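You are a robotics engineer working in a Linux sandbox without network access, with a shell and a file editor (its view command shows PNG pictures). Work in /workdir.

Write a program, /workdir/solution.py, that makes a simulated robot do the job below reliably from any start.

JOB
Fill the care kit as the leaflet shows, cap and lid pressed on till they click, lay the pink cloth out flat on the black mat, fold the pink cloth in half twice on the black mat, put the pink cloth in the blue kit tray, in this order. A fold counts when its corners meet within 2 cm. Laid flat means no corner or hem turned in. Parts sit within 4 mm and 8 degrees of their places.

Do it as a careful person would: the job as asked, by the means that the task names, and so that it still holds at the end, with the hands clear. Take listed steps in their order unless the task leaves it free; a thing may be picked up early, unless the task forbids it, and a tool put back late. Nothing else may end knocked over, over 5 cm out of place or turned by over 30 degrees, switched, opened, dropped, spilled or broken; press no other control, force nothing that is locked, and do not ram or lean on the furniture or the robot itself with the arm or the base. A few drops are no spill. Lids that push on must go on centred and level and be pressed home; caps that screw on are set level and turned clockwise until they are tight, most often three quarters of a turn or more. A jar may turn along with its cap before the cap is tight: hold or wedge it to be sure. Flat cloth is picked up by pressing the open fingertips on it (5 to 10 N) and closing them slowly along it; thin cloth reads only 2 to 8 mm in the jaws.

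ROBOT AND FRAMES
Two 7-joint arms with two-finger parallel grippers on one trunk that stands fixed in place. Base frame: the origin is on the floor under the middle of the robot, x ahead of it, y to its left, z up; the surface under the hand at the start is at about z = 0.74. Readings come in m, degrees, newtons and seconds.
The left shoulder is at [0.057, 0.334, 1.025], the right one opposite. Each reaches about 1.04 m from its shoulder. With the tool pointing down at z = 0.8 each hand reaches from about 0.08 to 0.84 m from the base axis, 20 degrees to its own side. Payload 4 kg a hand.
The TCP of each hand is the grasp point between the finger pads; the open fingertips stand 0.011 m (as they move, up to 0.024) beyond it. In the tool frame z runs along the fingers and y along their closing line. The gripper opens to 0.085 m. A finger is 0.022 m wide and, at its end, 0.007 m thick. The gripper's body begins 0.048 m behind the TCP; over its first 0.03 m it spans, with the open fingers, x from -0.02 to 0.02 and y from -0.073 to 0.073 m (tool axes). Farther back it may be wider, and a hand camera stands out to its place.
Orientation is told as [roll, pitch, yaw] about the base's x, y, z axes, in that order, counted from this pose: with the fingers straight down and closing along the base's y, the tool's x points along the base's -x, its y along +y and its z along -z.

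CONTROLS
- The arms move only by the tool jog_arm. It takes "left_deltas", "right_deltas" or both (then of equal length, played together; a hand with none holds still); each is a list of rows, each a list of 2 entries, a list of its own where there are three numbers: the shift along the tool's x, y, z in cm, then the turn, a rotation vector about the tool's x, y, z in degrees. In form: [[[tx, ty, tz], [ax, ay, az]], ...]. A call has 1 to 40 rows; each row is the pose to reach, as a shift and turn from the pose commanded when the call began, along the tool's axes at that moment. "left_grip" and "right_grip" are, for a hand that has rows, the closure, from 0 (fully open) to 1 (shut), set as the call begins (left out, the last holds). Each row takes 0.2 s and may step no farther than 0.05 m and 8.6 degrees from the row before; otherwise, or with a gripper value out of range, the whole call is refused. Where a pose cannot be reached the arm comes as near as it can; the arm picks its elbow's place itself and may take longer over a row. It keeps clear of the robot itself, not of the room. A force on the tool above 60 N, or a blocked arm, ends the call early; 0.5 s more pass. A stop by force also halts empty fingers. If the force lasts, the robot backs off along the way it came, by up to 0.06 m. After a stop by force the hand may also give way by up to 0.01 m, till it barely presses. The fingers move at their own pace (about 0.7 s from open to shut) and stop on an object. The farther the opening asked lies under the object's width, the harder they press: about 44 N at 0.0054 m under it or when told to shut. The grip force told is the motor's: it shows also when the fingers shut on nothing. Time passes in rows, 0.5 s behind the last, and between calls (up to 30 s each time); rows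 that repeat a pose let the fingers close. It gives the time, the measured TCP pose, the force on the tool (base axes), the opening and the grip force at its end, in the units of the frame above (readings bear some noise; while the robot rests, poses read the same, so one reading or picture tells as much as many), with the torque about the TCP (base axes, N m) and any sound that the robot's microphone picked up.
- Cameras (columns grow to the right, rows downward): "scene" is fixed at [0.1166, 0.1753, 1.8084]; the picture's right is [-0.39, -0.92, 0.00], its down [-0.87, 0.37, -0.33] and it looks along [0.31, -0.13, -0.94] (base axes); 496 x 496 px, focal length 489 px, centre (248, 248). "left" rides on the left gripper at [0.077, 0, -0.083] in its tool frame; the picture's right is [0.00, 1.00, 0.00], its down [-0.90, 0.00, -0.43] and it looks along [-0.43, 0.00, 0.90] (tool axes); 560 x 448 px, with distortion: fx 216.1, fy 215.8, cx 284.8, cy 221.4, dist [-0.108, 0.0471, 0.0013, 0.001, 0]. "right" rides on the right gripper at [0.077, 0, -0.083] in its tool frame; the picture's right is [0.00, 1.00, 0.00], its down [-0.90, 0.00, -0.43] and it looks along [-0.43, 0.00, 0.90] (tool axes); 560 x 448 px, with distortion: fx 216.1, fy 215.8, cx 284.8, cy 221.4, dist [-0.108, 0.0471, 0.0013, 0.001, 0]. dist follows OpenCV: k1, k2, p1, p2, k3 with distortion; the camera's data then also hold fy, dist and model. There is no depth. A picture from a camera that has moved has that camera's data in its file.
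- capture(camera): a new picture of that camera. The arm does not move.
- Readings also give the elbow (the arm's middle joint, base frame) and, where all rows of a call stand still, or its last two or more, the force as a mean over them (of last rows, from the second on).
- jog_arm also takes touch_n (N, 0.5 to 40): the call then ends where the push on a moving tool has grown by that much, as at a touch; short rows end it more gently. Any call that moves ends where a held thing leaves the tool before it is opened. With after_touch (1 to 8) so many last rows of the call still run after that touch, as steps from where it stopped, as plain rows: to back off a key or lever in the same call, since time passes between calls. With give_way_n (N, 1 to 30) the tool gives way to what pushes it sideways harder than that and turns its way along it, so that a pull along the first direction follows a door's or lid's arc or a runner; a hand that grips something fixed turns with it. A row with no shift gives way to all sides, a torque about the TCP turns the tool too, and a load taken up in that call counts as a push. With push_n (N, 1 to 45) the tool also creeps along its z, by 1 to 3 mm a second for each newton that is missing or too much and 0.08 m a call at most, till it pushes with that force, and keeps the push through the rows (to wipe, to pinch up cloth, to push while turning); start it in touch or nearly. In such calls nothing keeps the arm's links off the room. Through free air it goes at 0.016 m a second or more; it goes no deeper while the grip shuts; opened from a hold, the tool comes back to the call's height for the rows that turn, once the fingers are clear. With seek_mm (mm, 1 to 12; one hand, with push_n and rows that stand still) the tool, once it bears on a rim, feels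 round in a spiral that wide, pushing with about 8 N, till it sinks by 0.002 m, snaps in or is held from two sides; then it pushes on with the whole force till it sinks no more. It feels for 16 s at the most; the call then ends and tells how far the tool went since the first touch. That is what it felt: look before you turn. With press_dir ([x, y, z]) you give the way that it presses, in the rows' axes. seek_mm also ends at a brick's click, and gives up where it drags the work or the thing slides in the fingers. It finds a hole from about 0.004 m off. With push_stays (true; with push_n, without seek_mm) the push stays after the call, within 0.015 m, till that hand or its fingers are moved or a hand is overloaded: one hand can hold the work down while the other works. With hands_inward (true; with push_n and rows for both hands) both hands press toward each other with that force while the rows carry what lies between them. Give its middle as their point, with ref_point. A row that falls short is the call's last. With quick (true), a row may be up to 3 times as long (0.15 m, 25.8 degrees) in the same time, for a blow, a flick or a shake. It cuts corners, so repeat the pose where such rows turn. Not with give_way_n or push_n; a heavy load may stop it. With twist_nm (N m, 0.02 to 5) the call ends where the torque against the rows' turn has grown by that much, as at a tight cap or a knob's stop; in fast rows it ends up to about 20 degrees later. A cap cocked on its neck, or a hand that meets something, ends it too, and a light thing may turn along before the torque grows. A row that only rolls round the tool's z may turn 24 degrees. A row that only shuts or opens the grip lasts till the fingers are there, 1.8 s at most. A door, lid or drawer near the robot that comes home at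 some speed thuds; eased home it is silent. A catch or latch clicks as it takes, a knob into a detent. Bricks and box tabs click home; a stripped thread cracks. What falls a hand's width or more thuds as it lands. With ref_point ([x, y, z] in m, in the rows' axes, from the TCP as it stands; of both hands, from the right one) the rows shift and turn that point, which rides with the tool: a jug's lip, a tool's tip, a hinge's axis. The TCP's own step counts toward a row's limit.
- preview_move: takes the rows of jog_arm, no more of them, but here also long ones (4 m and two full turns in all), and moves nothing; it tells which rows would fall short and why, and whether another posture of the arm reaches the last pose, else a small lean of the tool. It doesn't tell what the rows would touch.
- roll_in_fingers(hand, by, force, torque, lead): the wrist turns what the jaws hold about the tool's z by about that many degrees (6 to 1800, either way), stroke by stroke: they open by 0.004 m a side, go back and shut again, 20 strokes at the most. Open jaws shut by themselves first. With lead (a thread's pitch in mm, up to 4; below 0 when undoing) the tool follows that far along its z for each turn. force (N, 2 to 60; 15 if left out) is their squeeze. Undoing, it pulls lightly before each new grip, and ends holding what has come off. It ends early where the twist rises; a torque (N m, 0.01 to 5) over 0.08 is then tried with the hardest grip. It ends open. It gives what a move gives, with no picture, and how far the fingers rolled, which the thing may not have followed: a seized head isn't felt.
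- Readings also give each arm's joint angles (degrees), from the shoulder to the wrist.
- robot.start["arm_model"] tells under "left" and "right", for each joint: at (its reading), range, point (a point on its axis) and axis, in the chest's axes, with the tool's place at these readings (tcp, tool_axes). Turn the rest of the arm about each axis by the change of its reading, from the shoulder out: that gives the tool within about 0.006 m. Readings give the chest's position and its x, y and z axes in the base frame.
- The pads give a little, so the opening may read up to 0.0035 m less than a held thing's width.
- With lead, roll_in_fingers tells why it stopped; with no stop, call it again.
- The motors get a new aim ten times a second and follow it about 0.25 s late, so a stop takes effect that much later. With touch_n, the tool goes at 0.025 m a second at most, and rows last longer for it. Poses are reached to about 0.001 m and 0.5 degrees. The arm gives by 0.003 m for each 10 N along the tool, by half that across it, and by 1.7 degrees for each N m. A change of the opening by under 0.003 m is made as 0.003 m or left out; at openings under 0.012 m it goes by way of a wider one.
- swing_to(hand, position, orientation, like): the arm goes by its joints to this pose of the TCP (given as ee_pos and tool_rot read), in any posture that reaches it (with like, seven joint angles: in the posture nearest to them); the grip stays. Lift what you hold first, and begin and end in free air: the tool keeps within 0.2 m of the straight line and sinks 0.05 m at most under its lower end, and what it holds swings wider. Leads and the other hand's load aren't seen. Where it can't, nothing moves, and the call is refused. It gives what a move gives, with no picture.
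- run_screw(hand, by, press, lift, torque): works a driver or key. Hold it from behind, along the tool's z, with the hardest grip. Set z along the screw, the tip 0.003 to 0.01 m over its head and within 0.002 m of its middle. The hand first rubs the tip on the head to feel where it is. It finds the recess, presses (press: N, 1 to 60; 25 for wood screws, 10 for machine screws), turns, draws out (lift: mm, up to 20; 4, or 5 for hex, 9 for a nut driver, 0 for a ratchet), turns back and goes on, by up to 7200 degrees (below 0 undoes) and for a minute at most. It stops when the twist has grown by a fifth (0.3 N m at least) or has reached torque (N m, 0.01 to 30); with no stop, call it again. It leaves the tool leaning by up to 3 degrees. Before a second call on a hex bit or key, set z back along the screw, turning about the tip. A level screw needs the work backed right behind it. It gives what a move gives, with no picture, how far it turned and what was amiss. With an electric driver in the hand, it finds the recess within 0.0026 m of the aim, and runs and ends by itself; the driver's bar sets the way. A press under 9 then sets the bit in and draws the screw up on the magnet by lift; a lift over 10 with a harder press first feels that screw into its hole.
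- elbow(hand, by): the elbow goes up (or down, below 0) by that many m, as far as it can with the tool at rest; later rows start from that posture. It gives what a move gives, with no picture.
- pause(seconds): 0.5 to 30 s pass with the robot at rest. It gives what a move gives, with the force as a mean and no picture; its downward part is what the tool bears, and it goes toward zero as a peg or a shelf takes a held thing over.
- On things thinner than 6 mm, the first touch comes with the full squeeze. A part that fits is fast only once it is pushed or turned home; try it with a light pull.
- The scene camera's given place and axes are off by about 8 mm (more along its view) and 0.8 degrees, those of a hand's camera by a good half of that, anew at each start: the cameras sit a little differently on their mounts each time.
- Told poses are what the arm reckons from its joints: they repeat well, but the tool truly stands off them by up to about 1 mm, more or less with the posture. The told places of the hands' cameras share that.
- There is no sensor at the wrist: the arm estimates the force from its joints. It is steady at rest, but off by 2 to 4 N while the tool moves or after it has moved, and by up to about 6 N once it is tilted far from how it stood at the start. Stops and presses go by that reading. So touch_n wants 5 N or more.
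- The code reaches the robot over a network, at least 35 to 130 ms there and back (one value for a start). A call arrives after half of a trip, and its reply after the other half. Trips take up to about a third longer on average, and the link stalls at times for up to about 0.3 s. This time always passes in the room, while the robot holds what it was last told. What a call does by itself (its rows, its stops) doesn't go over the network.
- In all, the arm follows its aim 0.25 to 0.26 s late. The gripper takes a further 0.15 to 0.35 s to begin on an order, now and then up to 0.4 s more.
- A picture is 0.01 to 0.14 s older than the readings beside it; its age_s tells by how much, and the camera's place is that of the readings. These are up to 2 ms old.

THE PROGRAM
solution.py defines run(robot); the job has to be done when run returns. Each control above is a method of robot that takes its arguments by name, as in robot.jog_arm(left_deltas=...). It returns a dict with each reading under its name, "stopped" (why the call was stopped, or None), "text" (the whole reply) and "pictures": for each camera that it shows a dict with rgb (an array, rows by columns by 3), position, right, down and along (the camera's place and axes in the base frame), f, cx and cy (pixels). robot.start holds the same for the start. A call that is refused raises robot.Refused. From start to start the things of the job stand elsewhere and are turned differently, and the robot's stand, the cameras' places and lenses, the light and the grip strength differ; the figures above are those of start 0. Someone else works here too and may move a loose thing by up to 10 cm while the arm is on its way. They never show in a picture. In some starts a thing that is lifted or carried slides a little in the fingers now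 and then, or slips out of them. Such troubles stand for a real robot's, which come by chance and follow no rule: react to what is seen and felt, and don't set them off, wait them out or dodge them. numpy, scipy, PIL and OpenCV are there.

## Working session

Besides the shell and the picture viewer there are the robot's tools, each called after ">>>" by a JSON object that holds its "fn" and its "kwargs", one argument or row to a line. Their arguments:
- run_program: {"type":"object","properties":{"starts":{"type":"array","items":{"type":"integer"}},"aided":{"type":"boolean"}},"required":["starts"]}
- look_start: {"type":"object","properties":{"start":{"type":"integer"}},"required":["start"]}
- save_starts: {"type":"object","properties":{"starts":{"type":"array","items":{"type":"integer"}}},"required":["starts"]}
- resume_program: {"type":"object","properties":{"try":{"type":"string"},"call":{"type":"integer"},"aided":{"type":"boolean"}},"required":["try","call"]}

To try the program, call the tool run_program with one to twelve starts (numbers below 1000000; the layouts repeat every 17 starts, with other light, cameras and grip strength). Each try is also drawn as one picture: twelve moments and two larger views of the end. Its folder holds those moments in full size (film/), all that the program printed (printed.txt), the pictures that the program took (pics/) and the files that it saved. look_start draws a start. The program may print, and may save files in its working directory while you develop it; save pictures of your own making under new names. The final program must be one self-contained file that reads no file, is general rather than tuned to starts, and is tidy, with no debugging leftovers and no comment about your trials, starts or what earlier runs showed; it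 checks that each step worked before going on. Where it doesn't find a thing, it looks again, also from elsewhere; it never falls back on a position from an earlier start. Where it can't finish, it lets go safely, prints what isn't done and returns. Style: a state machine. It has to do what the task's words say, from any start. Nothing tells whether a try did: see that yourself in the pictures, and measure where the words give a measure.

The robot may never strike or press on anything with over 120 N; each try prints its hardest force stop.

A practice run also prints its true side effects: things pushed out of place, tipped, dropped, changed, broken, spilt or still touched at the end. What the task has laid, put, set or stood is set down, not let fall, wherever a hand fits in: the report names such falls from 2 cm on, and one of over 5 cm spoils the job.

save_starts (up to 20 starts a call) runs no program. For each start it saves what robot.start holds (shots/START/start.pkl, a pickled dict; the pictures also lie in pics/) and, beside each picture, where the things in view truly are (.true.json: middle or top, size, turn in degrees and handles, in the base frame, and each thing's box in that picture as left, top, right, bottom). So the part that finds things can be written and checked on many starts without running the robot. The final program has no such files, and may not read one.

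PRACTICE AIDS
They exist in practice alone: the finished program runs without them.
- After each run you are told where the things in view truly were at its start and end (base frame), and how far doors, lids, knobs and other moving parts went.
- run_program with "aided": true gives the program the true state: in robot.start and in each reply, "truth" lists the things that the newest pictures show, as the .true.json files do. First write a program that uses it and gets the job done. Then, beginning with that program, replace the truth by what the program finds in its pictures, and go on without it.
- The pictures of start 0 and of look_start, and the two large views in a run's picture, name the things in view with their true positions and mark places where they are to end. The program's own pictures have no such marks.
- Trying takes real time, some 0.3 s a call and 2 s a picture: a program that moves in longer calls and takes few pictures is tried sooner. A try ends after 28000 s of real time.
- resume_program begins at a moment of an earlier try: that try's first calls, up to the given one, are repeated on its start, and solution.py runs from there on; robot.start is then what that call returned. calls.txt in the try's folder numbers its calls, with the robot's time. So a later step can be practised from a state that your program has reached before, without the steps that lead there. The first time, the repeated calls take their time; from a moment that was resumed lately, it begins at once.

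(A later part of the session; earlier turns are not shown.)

```bash
cd /workdir && wc -l src/*.py && cat src/00_head.py src/10_hands.py
```

```text
   89 src/00_head.py
  195 src/10_hands.py
  161 src/20_view.py
  182 src/30_kitsee.py
  246 src/40_cloth.py
  238 src/50_job.py
  264 src/60_clothmoves.py
  245 src/61_clothjob.py
   10 src/90_run.py
 1630 total
"""Fills the care kit, then lays the pink cloth flat, folds it twice and puts it in the tray.

The job is a state machine (class Job). Every state looks before it acts and looks again
afterwards; what it sees decides which state comes next. Lengths are in m, angles in degrees.
"""
import itertools
import math
from dataclasses import dataclass, replace
from functools import cached_property

import cv2
import numpy as np
from scipy.ndimage import distance_transform_edt, gaussian_filter1d, map_coordinates
from scipy.optimize import least_squares
from scipy.spatial.transform import Rotation

TABLE = 0.74
UP = np.array([0.0, 0.0, 1.0])
SHOULDER = {'left': np.array([0.06, 0.33, 1.025]), 'right': np.array([0.06, -0.33, 1.025])}
CAMERA_ON_TOOL = np.array([0.077, 0.0, -0.083])
FULL_OPENING = 0.085


# ---------------------------------------------------------------------------- geometry

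def norm(v):
    return np.linalg.norm(v, axis=-1)


def unit(v):
    return v / norm(v)[..., None]


def bearing(v):
    return math.degrees(math.atan2(v[1], v[0]))


def towards(angle):
    return np.array([math.cos(math.radians(angle)), math.sin(math.radians(angle)), 0.0])


def wrap(angle):
    return (angle + 180) % 360 - 180


def at(point, z):
    return np.array([point[0], point[1], z], float)


def spin(angle):
    c, s, _ = towards(angle)
    return np.array([[c, -s, 0], [s, c, 0], [0, 0, 1]])


def ring(count):
    """Level unit vectors all the way round."""
    return np.array([towards(360 * k / count) for k in range(count)])


def grid(half, step):
    """Level offsets that cover a square, row by row."""
    ticks = np.arange(-half, half + step / 2, step)
    return np.stack(np.meshgrid(ticks, ticks, [0.0], indexing='ij'), -1).reshape(-1, 3)


def square(values):
    """Values that belong to a grid, as an image."""
    return values.reshape(2 * (math.isqrt(len(values)),) + values.shape[1:])


def ramp(value, zero, one):
    """0 at zero, 1 at one, a straight line between them."""
    return np.clip((value - zero) / (one - zero), 0, 1)


@dataclass(frozen=True, eq=False)
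class Place:
    """Where a flat thing lies and how it is turned."""
    origin: np.ndarray
    turn: float = 0.0

    def world(self, local):
        return self.origin + np.asarray(local) @ spin(self.turn).T

    def local(self, point):
        return (point - self.origin) @ spin(self.turn)

    def way(self, angle):
        return towards(self.turn + angle)


# ---------------------------------------------------------------------------- hands

SHORT = 'the hand fell short'


class Interrupted(Exception):
    """A move did not get where it should: something was in the way, or left the fingers."""


class GiveUp(Exception):
    """The job cannot be finished."""


def tip_length(opening):
    """How far the fingertips stand beyond the grasp point."""
    return 0.0245 - 0.0135 * (opening / FULL_OPENING) ** 3


def hand_pieces(opening):
    """Points all over each piece of the hand (fingers, body, wrist, camera), in the tool's axes."""
    gap, tip = opening / 2, tip_length(opening)
    boxes = [((-0.011, 0.011), (gap, gap + 0.008), (-0.016, tip)),
             ((-0.012, 0.012), (gap, gap + 0.018), (-0.026, -0.012)),
             ((-0.020, 0.020), (gap * 0.8, gap + 0.032), (-0.048, -0.026)),
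             ((-0.020, 0.020), (0, 0.073), (-0.080, -0.048)),
             ((-0.040, 0.040), (0, 0.060), (-0.200, -0.080)),
             ((0.040, 0.100), (0, 0.030), (-0.120, -0.066))]
    halves = [np.array(list(itertools.product(*(np.linspace(low, high, 2 + int((high - low) / 0.014))
                                                for low, high in box)))) for box in boxes]
    return [half * [1, side, 1] for half in halves for side in (1, -1)]


@dataclass(frozen=True, eq=False)
class Pose:
    """A hand's grasp point. Its camera stands out toward heading and the fingers close across that;
    pitch leans the fingers toward the heading, roll to the left of it."""
    point: np.ndarray
    heading: float = 0.0
    pitch: float = 0.0
    roll: float = 0.0

    @property
    def angles(self):
        return np.array([self.heading, self.pitch, self.roll])

    @property
    def axes(self):
        turn = Rotation.from_euler('xyz', [self.roll, -self.pitch, self.heading], degrees=True)
        return turn.as_matrix() * [1, -1, -1]

    @property
    def tip(self):
        return self.point + self.axes[:, 2] * tip_length(0)

    def shifted(self, shift):
        return replace(self, point=self.point + shift)

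    def at_least(self, z):
        return self.shifted(UP * max(0, z - self.point[2]))

    def holding(self, on_tool, point):
        """The same attitude, with the point on_tool (in the tool's axes) at point."""
        return replace(self, point=point - self.axes @ on_tool)

    def blend(self, other, share):
        return Pose(self.point + (other.point - self.point) * share,
                    *(self.angles + (other.angles - self.angles) * share))


def azimuth(hand, point):
    return bearing(point - SHOULDER[hand])


def within_arm(hand, pose):
    return 0.28 < norm(pose.point - 0.31 * pose.axes[:, 2] - SHOULDER[hand]) < 0.712


def reachable(hand, pose):
    return within_arm(hand, pose) and abs(pose.heading - azimuth(hand, pose.point)) <= 135


LEANS = sorted(itertools.product(range(-60, 61, 3), repeat=2), key=lambda lean: math.hypot(*lean))
FINGERTIPS = np.array([0, 0, tip_length(0)])


def reaching(hand, pose, pivot=FINGERTIPS):
    """The pose, leant about pivot (in the tool's axes) by no more than the arm needs."""
    point = pose.point + pose.axes @ pivot
    poses = (replace(pose, pitch=pose.pitch + p, roll=pose.roll + r).holding(pivot, point) for p, r in LEANS)
    return next((leant for leant in poses if within_arm(hand, leant)), pose)


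def tips_at(point, heading, pitch=0.0):
    return Pose(point, heading, pitch).holding(FINGERTIPS, point)


class Hands:
    """Both arms, moved in base coordinates."""

    def __init__(self, robot):
        self.robot = robot
        self.reading = robot.start
        self.mounts = {hand: np.zeros(6) for hand in SHOULDER}
        self.pose = {hand: self.measured(hand) for hand in SHOULDER}  # as last commanded

    def measured(self, hand):
        point = np.array(self.reading[hand + '_ee_pos'], float)
        roll, pitch, yaw = self.reading[hand + '_tool_rot']
        ahead = azimuth(hand, point)
        return Pose(point, ahead + wrap(yaw + 180 - ahead), pitch, -roll)

    def track(self, hand, aim):
        """Keeps the commanded pose, and lets the readings slowly correct it."""
        now = self.measured(hand)
        close = norm(now.point - aim.point) < 0.002 and norm(now.angles - aim.angles) < 1.2
        self.pose[hand] = aim.blend(now, 0.2) if close else now

    def opening(self, hand):
        return self.reading[hand + '_gripper_width']

    def look(self, hand):
        picture = self.robot.capture(camera=hand)['pictures'][hand]
        return View(picture, self.measured(hand), self.opening(hand), self.mounts[hand])

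    def heard_click(self):
        return any(word in self.reading['text'].partition('heard')[2] for word in ('snap', 'click'))

    def play(self, paths, opening=None, **options):
        """Runs a list of poses for each hand, one a row. Returns why it stopped early, or None."""
        for first in range(0, len(next(iter(paths.values()))), 40):
            call = {}
            for hand, path in paths.items():
                now = self.pose[hand]
                call[hand + '_deltas'] = [[((pose.point - now.point) @ now.axes * 100).tolist(),
                                           Rotation.from_matrix(now.axes.T @ pose.axes).as_rotvec(degrees=True).tolist()]
                                          for pose in path[first:first + 40]]
                if opening is not None:
                    call[hand + '_grip'] = float(np.clip(1 - opening / FULL_OPENING, 0, 1))
            self.reading = self.robot.jog_arm(**call, **options)
            for hand, path in paths.items():
                aim = path[first:first + 40][-1]
                self.track(hand, aim)
                if self.reading['stopped'] or norm(self.pose[hand].point - aim.point) > 0.008 and 'push_n' not in options:
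                    return self.reading['stopped'] or SHORT
        return None

    def paths(self, ways, step):
        """Straight lines through each hand's waypoints, cut into rows that keep the hands in step."""
        ways = {hand: [self.pose[hand], *way] for hand, way in ways.items()}
        paths = {hand: [] for hand in ways}
        for k in range(1, len(next(iter(ways.values())))):
            rows = max(math.ceil(max(norm(way[k].point - way[k - 1].point) / step,
                                     norm(way[k].angles - way[k - 1].angles) / 7.2, 0.01)) for way in ways.values())
            for hand, way in ways.items():
                paths[hand] += [way[k - 1].blend(way[k], (row + 1) / rows) for row in range(rows)]
        return paths

    def move(self, step=0.04, opening=None, **ways):
        """Moves through free air; a hand is given a pose or a list of them."""
        paths = self.paths({hand: [reaching(hand, pose) for pose in (way if isinstance(way, list) else [way])]
                            for hand, way in ways.items()}, step)
        stopped = self.play({hand: path + path[-1:] for hand, path in paths.items()}, opening)
        if stopped == SHORT:  # after a press the arm's aim lies deeper than its readings
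            stopped = self.play(self.paths({hand: path[-1:] for hand, path in paths.items()}, step), opening)
        if stopped:
            raise Interrupted(stopped)

    def feel(self, hand, pose, force=6):
        """Moves slowly toward pose; tells whether the hand met something on the way."""
        return bool(self.play(self.paths({hand: [pose]}, 0.004), touch_n=force))

    def press(self, hand, force, rows, opening=None, **options):
        """Presses straight down through the rows: a list of poses, or a number of rows to stand still for."""
        now = self.pose[hand]
        path = [now] * rows if isinstance(rows, int) else rows
        return self.play({hand: path}, opening, push_n=force, press_dir=(-UP @ now.axes).tolist(), **options)

    def bear_down(self, paths, opening=None):
        """Aims the hands at poses within the table, so that the arms' give sets the force on it."""
        self.play(paths, opening)
        if not self.reading['stopped']:
            self.pose.update({hand: path[-1] for hand, path in paths.items()})

    def set_opening(self, opening, *hands):
        self.play({hand: [self.pose[hand]] for hand in hands}, opening)

    def swing(self, hand, pose):
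        """Goes to pose by the joints, elbow up and the wrist in the middle of its range."""
        sign, ahead = (1 if hand == 'right' else -1), azimuth(hand, pose.point)
        self.reading = self.robot.swing_to(
            hand=hand, position=pose.point.tolist(), orientation=[-pose.roll, pose.pitch, wrap(pose.heading + 180)],
            like=[sign * ahead, 0, 0, 105, 0, 55, sign * (pose.heading - ahead)])
        self.track(hand, pose)
```

```bash
cd /workdir && cat src/40_cloth.py src/60_clothmoves.py
```

```text
# ---------------------------------------------------------------------------- the cloth

SIDE = 0.298
MAT_HALF = np.array([0.195, 0.22])
MAT_OUTLINE = Outline(*rectangle(-MAT_HALF, MAT_HALF, 0.0), np.array([-0.5, 1.0, 0.0]))


def spot_mat(view):
    """A rough place of the black mat, or None."""
    black = spot_rectangle(view, 'dark', TABLE, 0.06)
    if black is None or abs(max(black[1]) - 2 * MAT_HALF[1]) > 0.04:
        return None
    middle, sides, turn = black
    return Place(at(middle, TABLE), wrap(2 * (turn + 90 * (sides[0] > sides[1]))) / 2)


def is_pink(rgb):
    red, green, blue = np.moveaxis(rgb, -1, 0)
    excess = 0.65 * red + 0.35 * blue - green
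    return (excess > np.maximum(12, 0.12 * red)) & (blue > 0.85 * green) & (red > 0.97 * blue) & (green > 0.35 * red)


class Room:
    """What the hands must keep clear of at the mat: the filled kit, and all that hides the table behind the mat."""

    STEP = 0.005

    def __init__(self, mat, views, kit):
        self.mat, self.kit = mat, kit
        cells = mat.origin + grid(0.6, self.STEP)
        on_mat = self.margin(cells) > -0.005
        free = (cells[:, 0] < mat.origin[0] + 0.13) | (np.abs(kit.tray.local(cells)[:, :2]) < TRAY_HALF + 0.015).all(1)
        for view in views:
            free |= view.shows(cells) & ((view.colour_at(cells, 'table') > 0.4) | is_pink(view.rgb[view.pixels(cells)])
                                         | on_mat & (view.colour_at(cells, 'dark') > 0.5))
        self.first, self.gaps = cells[0], distance_transform_edt(~opened(square(~free), 5)) * self.STEP

    def margin(self, points):
        """How far inside the mat's edges the points lie."""
        return (MAT_HALF - np.abs(self.mat.local(points)[..., :2])).min(-1)

    def on_table(self, points, margin):
        """Do the points lie this far inside the table's edges and the tray's side?"""
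        x, y, _ = np.moveaxis(self.mat.local(points), -1, 0)
        return np.minimum.reduce([x + 0.225, 0.27 - y, y + 0.225]) > margin

    def in_tray(self, points, margin):
        """Do the points lie this far inside the tray's compartment?"""
        return (np.abs(self.kit.tray.local(points) - COMPARTMENT)[..., :2] < 0.097 - margin).all(-1)

    def gap(self, points):
        """How far the points lie from what stands behind the mat."""
        index = np.rint((points - self.first) / self.STEP).astype(int).clip(0, len(self.gaps) - 1)
        return self.gaps[index[..., 0], index[..., 1]]

    def admits(self, pose, body):
        """Is there room for the hand, given by the points of its body, at pose?"""
        points = pose.point + body @ pose.axes.T
        return self.gap(points).min() > 0.012 and clearance(points, self.kit.tray, self.kit.standing()) > 0.008

    def touching(self, hand, point, heading, opening=0.0, level=False, most=54):
        """The pose with the fingertips on point that leans least, or None. If level, both touch."""
        body = np.vstack(hand_pieces(opening))
        for pitch, roll in LEANS:
            if math.hypot(pitch, roll) > most:
                return None
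            if roll == 0 or not level and pitch % 9 == roll % 9 == 0:
                pose = fingertips_on(point, heading, pitch, roll, opening)
                if reachable(hand, pose) and reachable(hand, pose.shifted(UP * 0.04)) and self.admits(pose, body):
                    return pose


def fingertips_on(point, heading, pitch, roll, opening):
    """The pose in which the fingertips' middle is over point and their lowest edge as high as it."""
    pose = Pose(point, heading, pitch, roll)
    edge = np.abs(pose.axes[2, :2]) @ [0.011, opening / 2 + 0.007]
    return pose.holding([0, 0, tip_length(opening)], point + UP * edge)


def line_through(points):
    """A line's middle and direction, and how far the points stray from it."""
    middle = points.mean(0)
    along = np.linalg.svd(points - middle, full_matrices=False)[2][0]
    along *= np.sign(along @ (points[-1] - points[0]))
    return middle, along, np.abs((points - middle) @ np.cross(UP, along)).max()


def crossing(point, along, other, other_along):
    return point + along * np.linalg.lstsq(np.array([along, -other_along]).T, other - point, rcond=None)[0][0]


def hem_shift(view, points, outward):
    """How far outward the cloth's edge lies from the points where it was, or None if it is not near them."""
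    offsets, strength = view.edges(np.maximum(view.rgb @ [1, -1, 0], 0), points, np.tile(-outward, (len(points), 1)), 0.012)
    return -np.median(offsets[strength > 0.3]) if (strength > 0.3).mean() > 0.5 else None


@dataclass(frozen=True, eq=False)
class Tip:
    """A point where the cloth's outline turns. flaw is near 0 where it looks like a true, flat corner."""
    index: int
    point: np.ndarray
    ahead: np.ndarray  # the outline's direction from here, counterclockwise
    behind: np.ndarray  # and clockwise
    angle: float
    flaw: float

    @property
    def inward(self):
        return unit(self.ahead + self.behind)

    @property
    def inside(self):
        """Where a fingertip just fits on it."""
        return self.point + 0.016 * self.inward


class Shape:
    """The cloth as seen from above. Its outline has a point each mm, counterclockwise."""

    def __init__(self, outline):
        self.outline = outline
        moments = cv2.moments((outline[:, :2] * 1000).astype(np.float32))
        self.area = moments['m00'] / 1e6
        self.middle = at(np.array([moments['m10'], moments['m01']]) / moments['m00'] / 1000, outline[0, 2])
        behind, ahead = (np.roll(outline, shift, 0) - outline for shift in (14, -14))
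        angles = np.degrees(np.arctan2(np.cross(ahead, behind)[:, 2], (ahead * behind).sum(1))) % 360
        self.tips = [self.tip(k) for k in np.flatnonzero(angles < 140)
                     if angles[k] == angles.take(k + np.arange(-12, 13), mode='wrap').min()]

    def stretch(self, index, first, last):
        """The outline's points from first to last mm beyond index."""
        return self.outline.take(index + np.arange(first, last, np.sign(last)), 0, mode='wrap')

    def tip(self, index):
        (middle, ahead, stray), (other, behind, other_stray) = (
            line_through(self.stretch(index, 5 * way, 30 * way)) for way in (1, -1))
        angle = (bearing(behind) - bearing(ahead)) % 360
        apex = crossing(middle, ahead, other, behind)
        blunt = norm(self.stretch(index, -6, 7) - apex).min()
        bowed = max(line_through(self.stretch(index, 5 * way, 70 * way))[2] for way in (1, -1))
        flaw = (abs(angle - 90) / 10 + max(0, blunt - 0.0015) / 0.001 + max(0, stray - 0.0006, other_stray - 0.0006) / 0.0007
                + min(1.0, max(0, bowed - 0.002) / 0.003))
        return Tip(index, apex if blunt < 0.005 else self.outline[index], ahead, behind, angle, flaw)

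    def edge(self, tip, way, distance):
        """The outline at this distance from the tip, counterclockwise (way 1) or clockwise (-1):
        its point, its direction away from the tip, and how far it strays from a straight line on the way."""
        mm = round(distance * 1000)
        point, along, _ = line_through(self.stretch(tip.index, (mm - 16) * way, (mm + 17) * way))
        return point, along, line_through(self.stretch(tip.index, 5 * way, (mm + 17) * way))[2]

    def corners(self):
        """Where the lines of its four sides meet: near right, far right, far left, near left."""
        middle, _, turn = cv2.minAreaRect(self.outline[:, :2].astype(np.float32))
        offsets, sides = self.outline - at(middle, self.middle[2]), []
        for outward in (towards(wrap(4 * turn) / 4 + a) for a in (180, -90, 0, 90)):
            along = offsets @ np.cross(UP, outward)
            side = self.outline[(offsets @ outward > 0) & (np.abs(along) < 0.75 * along.max())]
            x, y, *point = cv2.fitLine(side[:, :2].astype(np.float32) * 1000, cv2.DIST_HUBER, 0, 0.01, 0.01).ravel()
            sides.append((at(point, self.middle[2] * 1000) / 1000, at((x, y), 0)))
        return np.array([crossing(*sides[k], *sides[(k + 1) % 4]) for k in range(4)])

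    @cached_property
    def whole(self):
        """The place of the whole square whose sides follow most of the outline."""
        def flush(values):
            low, high = values.min() + SIDE / 2, values.max() - SIDE / 2
            middles = (low, high) if low - high > 0.012 else [(low + high) / 2]
            return max((np.exp(-((np.abs(values - middle) - SIDE / 2) / 0.005) ** 2).sum(), middle) for middle in middles)

        def fit(turn):
            (one, x), (other, y) = (flush(values) for values in (self.outline @ spin(turn)).T[:2])
            return one + other, Place(spin(turn) @ [x, y, self.middle[2]], turn)

        return max(map(fit, np.arange(-45, 45, 0.5)), key=lambda option: option[0])[1]

    def shortfalls(self):
        """Points round the whole square, and the way from the outline to each."""
        rim = self.whole.world([point for point in grid(SIDE / 2, SIDE / 4) if np.abs(point).max() > 0.4 * SIDE])
        return rim, rim - self.outline[norm(rim[:, None] - self.outline).argmin(1)]

    @cached_property
    def lack(self):
        """By how much the outline falls short of the whole square, where it does most."""
        return norm(self.shortfalls()[1]).max()

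    def is_flat(self, slack):
        return self.area > 0.955 * SIDE ** 2 and self.lack < slack

    def lies_in(self, view):
        """Does the view show the cloth's edges where they were?"""
        inward = np.cross(UP, unit(np.roll(self.outline, -5, 0) - np.roll(self.outline, 5, 0)))
        inside, outside = self.outline + 0.008 * inward, self.outline - 0.008 * inward
        fits = is_pink(view.rgb[view.pixels(inside)]) & ~is_pink(view.rgb[view.pixels(outside)])
        shown = view.shows(inside) & view.shows(outside)
        return fits[shown].sum() > 0.7 * shown.sum()

    def is_rectangle(self, width, length):
        """Is this the shape of layers of that size whose edges lie on each other?"""
        sides = sorted(cv2.minAreaRect(self.outline[:, :2].astype(np.float32))[1])
        return np.abs(np.subtract(sides, (width, length))).max() < 0.018 and self.area > 0.84 * width * length

    def dragged(self, start, ends, points):
        """Where the points get to and how far the cloth turns, as it trails behind start going to each of the ends."""
        arm, axis, shifts = norm(start - self.middle), unit(start - self.middle), ends - start
        off = np.arctan2(np.cross(axis, shifts)[:, 2], shifts @ axis)
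        turns = off - 2 * np.arctan(np.tan(off / 2) * np.exp(-norm(shifts) / (arm + self.area / 6 / arm)))
        spins = Rotation.from_rotvec(turns[:, None] * UP).as_matrix()
        return ends[:, None] + np.einsum('kij,pj->kpi', spins, points - start), np.degrees(turns)

    def hem(self, outward, point):
        """The outline's outermost point on the line through point, as a finger's width meets it."""
        beside = np.abs((self.outline - point) @ np.cross(UP, outward))
        return point + outward * ((self.outline[beside < beside.min() + 0.01] - point) @ outward).max()

    def share_beyond(self, a, b):
        """The share of the area that lies to the right of the line from a to b."""
        right = np.cross(UP, unit(a - b))
        cut = self.outline - np.minimum((self.outline - a) @ right, 0)[:, None] * right
        return cv2.contourArea(cut[:, :2].astype(np.float32)) / self.area


def cloth_shape(view, middle, room, z=TABLE):
    """The shape of the cloth round middle, or None, and whether all of it is in view."""
    cells = at(middle, z) + grid(0.34, 0.001)
    image = square(np.stack([view.sample(view.rgb[..., k], cells) for k in range(3)], -1))
    red, shown = image[..., 0], square(view.shows(cells))
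    glaring = (red > 200) & square((room.margin(cells) > 0) & (room.gap(cells) > 0.01) | room.in_tray(cells, 0.004))
    mask = largest(opened(shown & (is_pink(cv2.GaussianBlur(image, (0, 0), 1)) | glaring), 7)).astype(np.uint8)
    if mask.sum() < 3000:
        return None, False
    # The edge lies where the red is halfway between the cloth's and the ground's.
    inside, near = (grow(mask, np.ones((7, 7))) > 0 for grow in (cv2.erode, cv2.dilate))
    high, low = (cv2.GaussianBlur(red * zone, (0, 0), 4) / (cv2.GaussianBlur(np.float32(zone), (0, 0), 4) + 1e-9)
                 for zone in (inside, ~near))
    mask = inside | near & np.where(high > low + 25, red > (high + low) / 2, mask > 0)
    contour = max(cv2.findContours(mask.astype(np.uint8), cv2.RETR_EXTERNAL, cv2.CHAIN_APPROX_NONE)[0], key=len)[:, 0]
    outline = gaussian_filter1d(square(cells)[contour[:, 1], contour[:, 0]], 1.0, axis=0, mode='wrap')
    outline = outline[::int(np.sign(cv2.contourArea(outline[:, :2].astype(np.float32), True)))]
    outline = np.vstack([outline, outline[:1]])
    run = np.r_[0, np.cumsum(norm(np.diff(outline, axis=0)))]
    outline = np.stack([np.interp(np.arange(0, run[-1], 0.001), run, column) for column in outline.T], -1)
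    return Shape(outline), bool(np.pad(shown[1:-1, 1:-1], 1)[near].all())


@dataclass(frozen=True)
class Grip:
    """A way to pinch cloth: the open fingertips press on it and gather a ridge as they close."""
    opening: float
    outside: float  # how far beyond the given point the outer finger starts
    roll: float  # lowers the outer finger to the mat while the inner one stands on the cloth
    follow: float  # 0.5 keeps the inner finger in its place while they close, 0 their middle


RIDGE = Grip(0.047, 0.0235, 0.0, 0.0)  # astride a line to fold along
HEM = Grip(0.044, 0.003, 0.5, 0.5)
FLAP = Grip(0.036, 0.018, 0.0, 0.5)  # astride a fold that stands up
TWO_LAYERS = 0.00255  # a ridge of one layer reads less in the jaws


@dataclass(frozen=True, eq=False)
class Hold:
    """A pinch: the open hand's pose on the cloth, and the way from its outer finger to its inner one."""
    pose: Pose
    inward: np.ndarray
    grip: Grip
    cost: float = 0.0
    turn: float = 0.0  # what the hand has to turn by to line the held hem up
    level: float = TABLE  # the height of the fingertips when they bear on the cloth

    def closed_to(self, opening, z):
        """The pose for this opening, with the fingertips at height z."""
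        pose, grip = self.pose, self.grip
        spot = pose.point + pose.axes[:, 2] * tip_length(grip.opening) + self.inward * (grip.opening - opening) * grip.follow
        roll = grip.roll * np.sign(self.inward @ towards(pose.heading + 90))
        return fingertips_on(at(spot, z), pose.heading, pose.pitch, roll, opening)


def astride(hand, point, inward, pitch, level=TABLE):
    """The hold that gathers a ridge from point on inward. The hand leans about the fingertips' edges at point."""
    ahead = azimuth(hand, point)
    heading = ahead + wrap(bearing(-inward) - ahead)
    middle = at(point + inward * 0.011 * towards(pitch)[0], TABLE)
    return Hold(fingertips_on(middle, heading, pitch, 0, RIDGE.opening), towards(heading + 90), RIDGE, level=level)


def hands_apart(left, right):
    """Can both hands take these poses without meeting, or one of them being under the other arm?"""
    body = np.vstack(hand_pieces(HEM.opening))[::3]
    one, other = (pose.point + body @ pose.axes.T for pose in (left, right))
    return norm(one[:, None] - other).min() > 0.07 and all(
        norm(np.linspace(SHOULDER[hand], own.point, 20)[:, :2] - beside.point[:2]).min() > 0.14
        for hand, own, beside in (('left', left, right), ('right', right, left)))


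class ClothMoves(Machine):
    """What the hands can do with cloth. The left hand does the looking and the dragging."""

    def __init__(self, hands):
        super().__init__(hands)
        self.mat = self.room = self.shape = None

    def look_at_cloth(self, z, *likely):
        """Looks at the likely spots (in the mat's frame), then from elsewhere till the cloth is all in view."""
        best = None
        for x, y in (*likely, (0, 0), (0.1, 0.12), (0.3, 0.1), (0, -0.3), (0.1, 0.3), (-0.15, 0)):
            beyond = max(0, x - 0.14)
            pose = lookout('left', self.mat.world([x - beyond, y, 0]), 0.42, pitch=8 + 120 * beyond)
            view = self.look_from('left', pose, FULL_OPENING)
            shape, whole = cloth_shape(view, self.mat.world([x, y, 0]), self.room, z)
            if shape and (whole or best is None or shape.area > best.area):
                best = shape
            if whole:
                break
        if best is None:
            raise GiveUp('the cloth is nowhere to be seen')
        self.shape = best
        return best

    def hover(self, hand, pose, opening):
        """Brings the hand over the cloth, a hand's width short of pose."""
        now, above = self.hands.pose[hand], pose.shifted(UP * 0.02 - pose.axes[:, 2] * 0.05)
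        high = above.at_least(OVER_PARTS + 0.04)
        self.hands.move(**{hand: [high if now.point[2] > OVER_PARTS else now, above]}, opening=opening)

    # ---- dragging

    def sliding_way(self, start, end):
        """Poses that take the left fingertips from start to end, or None."""
        points = np.linspace(at(start, TABLE), at(end, TABLE), 2 + int(norm(end - start) / 0.1))
        ahead, ways = azimuth('left', points.mean(0)), []
        for turn in (0, 45, -45, 90, -90):
            way = [self.room.touching('left', point, ahead + turn) for point in points]
            if all(way):
                ways.append((max(norm(pose.angles[1:]) for pose in way) + abs(turn) / 5, way))
                if ways[-1][0] < 20:
                    break
        return min(ways, key=lambda option: option[0])[1] if ways else None

    def slide(self, way):
        """Draws the cloth's top layer along with the shut left fingertips, through the given poses."""
        self.hover('left', way[0], 0.0)
        self.hands.move(left=way[0].shifted(UP * 0.014), step=0.02)
        landing = [way[0].shifted(UP * z) for z in (0.007, 0.002)]
        self.hands.bear_down(self.hands.paths({'left': landing + [pose.shifted(-UP * 0.0012) for pose in way[:1] + way + way[-1:]]}, 0.01))
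        self.hands.move(left=way[-1].shifted(UP * 0.04))

    # ---- pinching

    def holds_at(self, hand, point, inward, grip, slacks=(0,)):
        """The pinches that the hand can make at point, closing along inward or turned from it by one of the slacks."""
        for flip, slack in itertools.product((90, -90), slacks):
            closing = spin(slack) @ inward
            spot = at(point + closing * (grip.opening / 2 - grip.outside - 0.011 * abs(towards(slack)[1])), TABLE)
            ahead = azimuth(hand, spot)
            heading = ahead + wrap(bearing(closing) + flip - ahead)
            pose = self.room.touching(hand, spot, heading, grip.opening, level=True, most=45)
            if pose:
                yield Hold(pose, closing, grip, abs(slack) / 15 + (pose.pitch / 30) ** 2 + abs(heading - ahead) / 200)

    def best_hold(self, hand, point, inward, grip):
        return min(self.holds_at(hand, point, inward, grip), key=lambda hold: hold.cost, default=None)

    def approach(self, holds):
        """Brings the hands over their holds. Tells whether the cloth still lies where it was seen."""
        for hand, hold in holds.items():
            self.hover(hand, hold.pose, hold.grip.opening)
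        return self.shape.lies_in(self.hands.look(hand))

    def bear_down(self, holds, opening, depths, shut=False):
        self.hands.bear_down({hand: [hold.closed_to(opening, hold.level - depth) for depth in depths]
                              for hand, hold in holds.items()}, 0.0 if shut else opening)

    def land(self, holds):
        """Presses the hovering fingertips on the cloth. Returns the holds with the heights that they met it at."""
        opening = max(hold.grip.opening for hold in holds.values())
        self.hands.move(**{hand: hold.closed_to(opening, TABLE + 0.016) for hand, hold in holds.items()})
        self.bear_down(holds, opening, (-0.009, -0.003, 0.002, 0.005, 0.005))
        return {hand: replace(hold, level=TABLE + (self.hands.measured(hand).point - hold.closed_to(opening, TABLE).point)[2])
                for hand, hold in holds.items()}

    def gather(self, holds):
        """Shuts the landed fingers step by step. Tells whether all hands hold cloth."""
        for opening in np.arange(0.012, max(map(self.hands.opening, holds)) - 0.002, 0.006)[::-1]:
            self.bear_down(holds, opening, [0.004])
        self.bear_down(holds, 0.004, [0.002] * 3, shut=True)
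        self.bear_down(holds, 0.004, [-0.003] * 2, shut=True)
        return self.holding(*holds)

    def stand_on_lower_hem(self, hem, back):
        """Fingertips only draw the layer that they stand on. So the hovering right hand slides the upper of two layers
        back from their hem, then leans till the fingertips' outer edges stand on the lower one. Returns that hold."""
        def hem_now():
            points = hem + np.linspace(-0.016, 0.016, 11)[:, None] * np.cross(UP, back)
            return hem - back * (hem_shift(self.hands.look('right'), points, -back) or 0)

        hem = hem_now()
        edge = hem - back * 0.005
        hold = self.land({'right': astride('right', edge, back, 2)})['right']
        self.bear_down({'right': hold}, RIDGE.opening, [0.0005])
        for _ in range(6):  # the lower layer may slide along for a while
            if (edge - hem) @ back < 0.0025:
                edge = hem + back * 0.0037
                self.bear_down({'right': astride('right', edge, back, 2, hold.level)}, RIDGE.opening, [0.0005] * 3)
                hem = hem_now()
        leaning = [astride('right', edge, back, pitch, hold.level - 0.0012) for pitch in (2, -4, -10, -16, -22, -28, -28)]
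        self.hands.bear_down({'right': [hold.closed_to(RIDGE.opening, hold.level - 0.004) for hold in leaning]})
        return leaning[-1]

    def draw_taut(self, hold, back):
        """The right hand strokes its ridge's upper layer out to the hem again. Tells whether it then holds the ridge."""
        stroke = [(11, 7), (22, 7), (22, 2), (22, -1), (22, -1), (17, -1), (11, -1), (6, -1), (6, -1), (6, 2), (6, 5), (1, 5), (1, 4)]
        for opening, steps in ((VAR['w'], [(0, 4)] * 3), (VAR['w'], stroke), (0.0, [(1, 4)] * 4)):  # mm back and up
            self.hands.bear_down({'right': [hold.closed_to(opening, hold.level + z / 1000).shifted(back * x / 1000)
                                            for x, z in steps]}, opening)
        return self.holding('right')

    def pinch_flap(self, hold, height):
        """Shuts the hovering right hand on a fold, with the fingertips at this height. Tells whether it holds it."""
        self.hands.move(right=hold.closed_to(FLAP.opening, TABLE + 0.02), step=0.012)
        for opening in (FLAP.opening, 0.027, 0.018, 0.012, 0.0):
            self.hands.bear_down({'right': [hold.closed_to(max(opening, 0.004), TABLE + height)] * 3}, opening)
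        return self.holding('right')

    def spread(self, holds):
        """Undoes a pinch: the fingertips stroke the ridge flat as they open."""
        for opening in (0.014, 0.026, 0.038):
            self.bear_down(holds, opening, [0.001])
        self.let_go(*holds)

    def holding(self, *hands):
        return all(self.hands.opening(hand) > 0.001 for hand in hands)

    def carry(self, stations, step):
        self.hands.move(**{hand: [station[hand] for station in stations] for hand in stations[0]}, step=step)

    def let_go(self, *hands, wipe=np.zeros(3)):
        """Opens the hands a little, strokes the cloth along wipe and lifts them off; the right one goes to rest."""
        poses = {hand: self.hands.pose[hand] for hand in hands}
        self.hands.play({hand: [pose] * 2 for hand, pose in poses.items()}, max(0.03, *map(self.hands.opening, hands)))
        for shift, step in ((wipe, 0.008), (wipe + UP * 0.055, 0.015)):
            self.hands.move(**{hand: pose.shifted(shift) for hand, pose in poses.items()}, step=step)
        if 'right' in hands:
            now = self.hands.pose['right']
            self.hands.move(right=[now.shifted([-0.03, -0.04, 0.09]), REST['right']])

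    # ---- hanging it up and laying it down

    def trail(self, end, onward, run, wipe):
        """Lifts the ridge that both hands hold till the halves hang together, and lays them down behind it.

        On its way down the ridge travels onward by run, which unrolls corners that meet the mat the wrong way round.
        It comes to rest across that way, with its middle at end.
        """
        def station(middle, height, share=1.0):
            turn = share * wrap(2 * (bearing(poses['left'].tip - poses['right'].tip) - bearing(onward) - 90)) / -2
            return {hand: fingertips_on(at(middle + spin(turn) @ (pose.tip - start) * 0.995, TABLE + height),
                                        pose.heading + turn, pose.pitch, 0, 0) for hand, pose in poses.items()}

        poses = dict(self.hands.pose)
        start = (poses['left'].tip + poses['right'].tip) / 2
        self.carry([station(start, 0.04, 0)], 0.012)
        self.carry([station(start, 0.165, 0), station(end - onward * run, 0.165)], 0.02)
        self.carry([station(end - onward * run * left, height)
                    for left, height in ((0.93, 0.128), (0.74, 0.112), (0.45, 0.07), (0.115, 0.02), (0, 0.006))], 0.015)
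        self.let_go(*poses, wipe=onward * wipe)

    def corner_holds(self, hand, tip, way):
        """The pinches near a tip, on the hem that leads (way) to the other hand."""
        sign = 1 if hand == 'left' else -1
        spots = [azimuth(hand, self.mat.world([x, 0.1 * sign, 0])) for x in (-0.2, 0.12)]
        point, along, stray = self.shape.edge(tip, way, 0.04)
        turn = wrap(-90 * sign - bearing(along))
        for hold in self.holds_at(hand, point, np.cross(UP, along) * way, HEM, (0, 15, -15)):
            if all(abs(hold.pose.heading + turn - spot) < 135 for spot in spots):
                yield replace(hold, turn=turn, cost=hold.cost + 6 * ramp(stray, 0.002, 0.008))

    def pair_holds(self, first, second):
        """Holds for both hands at two tips that follow each other counterclockwise, or None."""
        ends, pairs = [(first, 1), (second, -1)], []
        for left, right in (ends, ends[::-1]):
            if left[0].point[1] > right[0].point[1] - 0.05:
                pairs += itertools.product(self.corner_holds('left', *left), self.corner_holds('right', *right))
        for left, right in sorted(pairs, key=lambda pair: pair[0].cost + pair[1].cost):
            if hands_apart(left.pose, right.pose):
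                return {'left': left, 'right': right}

    def shake_out(self, holds):
        """Lifts the cloth by a hem, pulls that taut and lays the cloth down away from the robot."""
        def station(middle, gap, share=1.0):
            across = towards(90 + (1 - share) * (bearing(left - right) - 90))
            return {hand: tips_at(middle + side * gap / 2 * across, holds[hand].pose.heading + share * holds[hand].turn)
                    for hand, side in (('left', 1), ('right', -1))}

        if not self.approach(holds) or not self.gather(self.land(holds)):
            return self.let_go(*holds)
        left, right = (self.hands.pose[hand].tip for hand in ('left', 'right'))
        gap, top = norm(left - right), self.mat.world([-0.1, -0.015, 0])
        self.carry([station(at((left + right) / 2 * (1 - share) + top * share, TABLE + z), gap, share)
                    for share, z in ((0, 0.04), (0.25, 0.15), (0.5, 0.23), (0.75, 0.3), (1, 0.32))], 0.035)
        self.hands.feel('left', self.hands.pose['left'].shifted(towards(90) * max(0.01, 0.29 - gap)), 5)
        if not self.holding(*holds):
            raise Interrupted('the cloth slipped')
        gap = norm(self.hands.pose['left'].tip - self.hands.pose['right'].tip) - 0.008
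        self.carry([station(self.mat.world([x, -0.015, z]), gap)
                    for x, z in ((-0.2, 0.31), (-0.2, 0.26), (-0.08, 0.13), (0.05, 0.03), (0.085, 0.005))], 0.025)
        self.let_go(*holds, wipe=towards(0) * 0.035)
```

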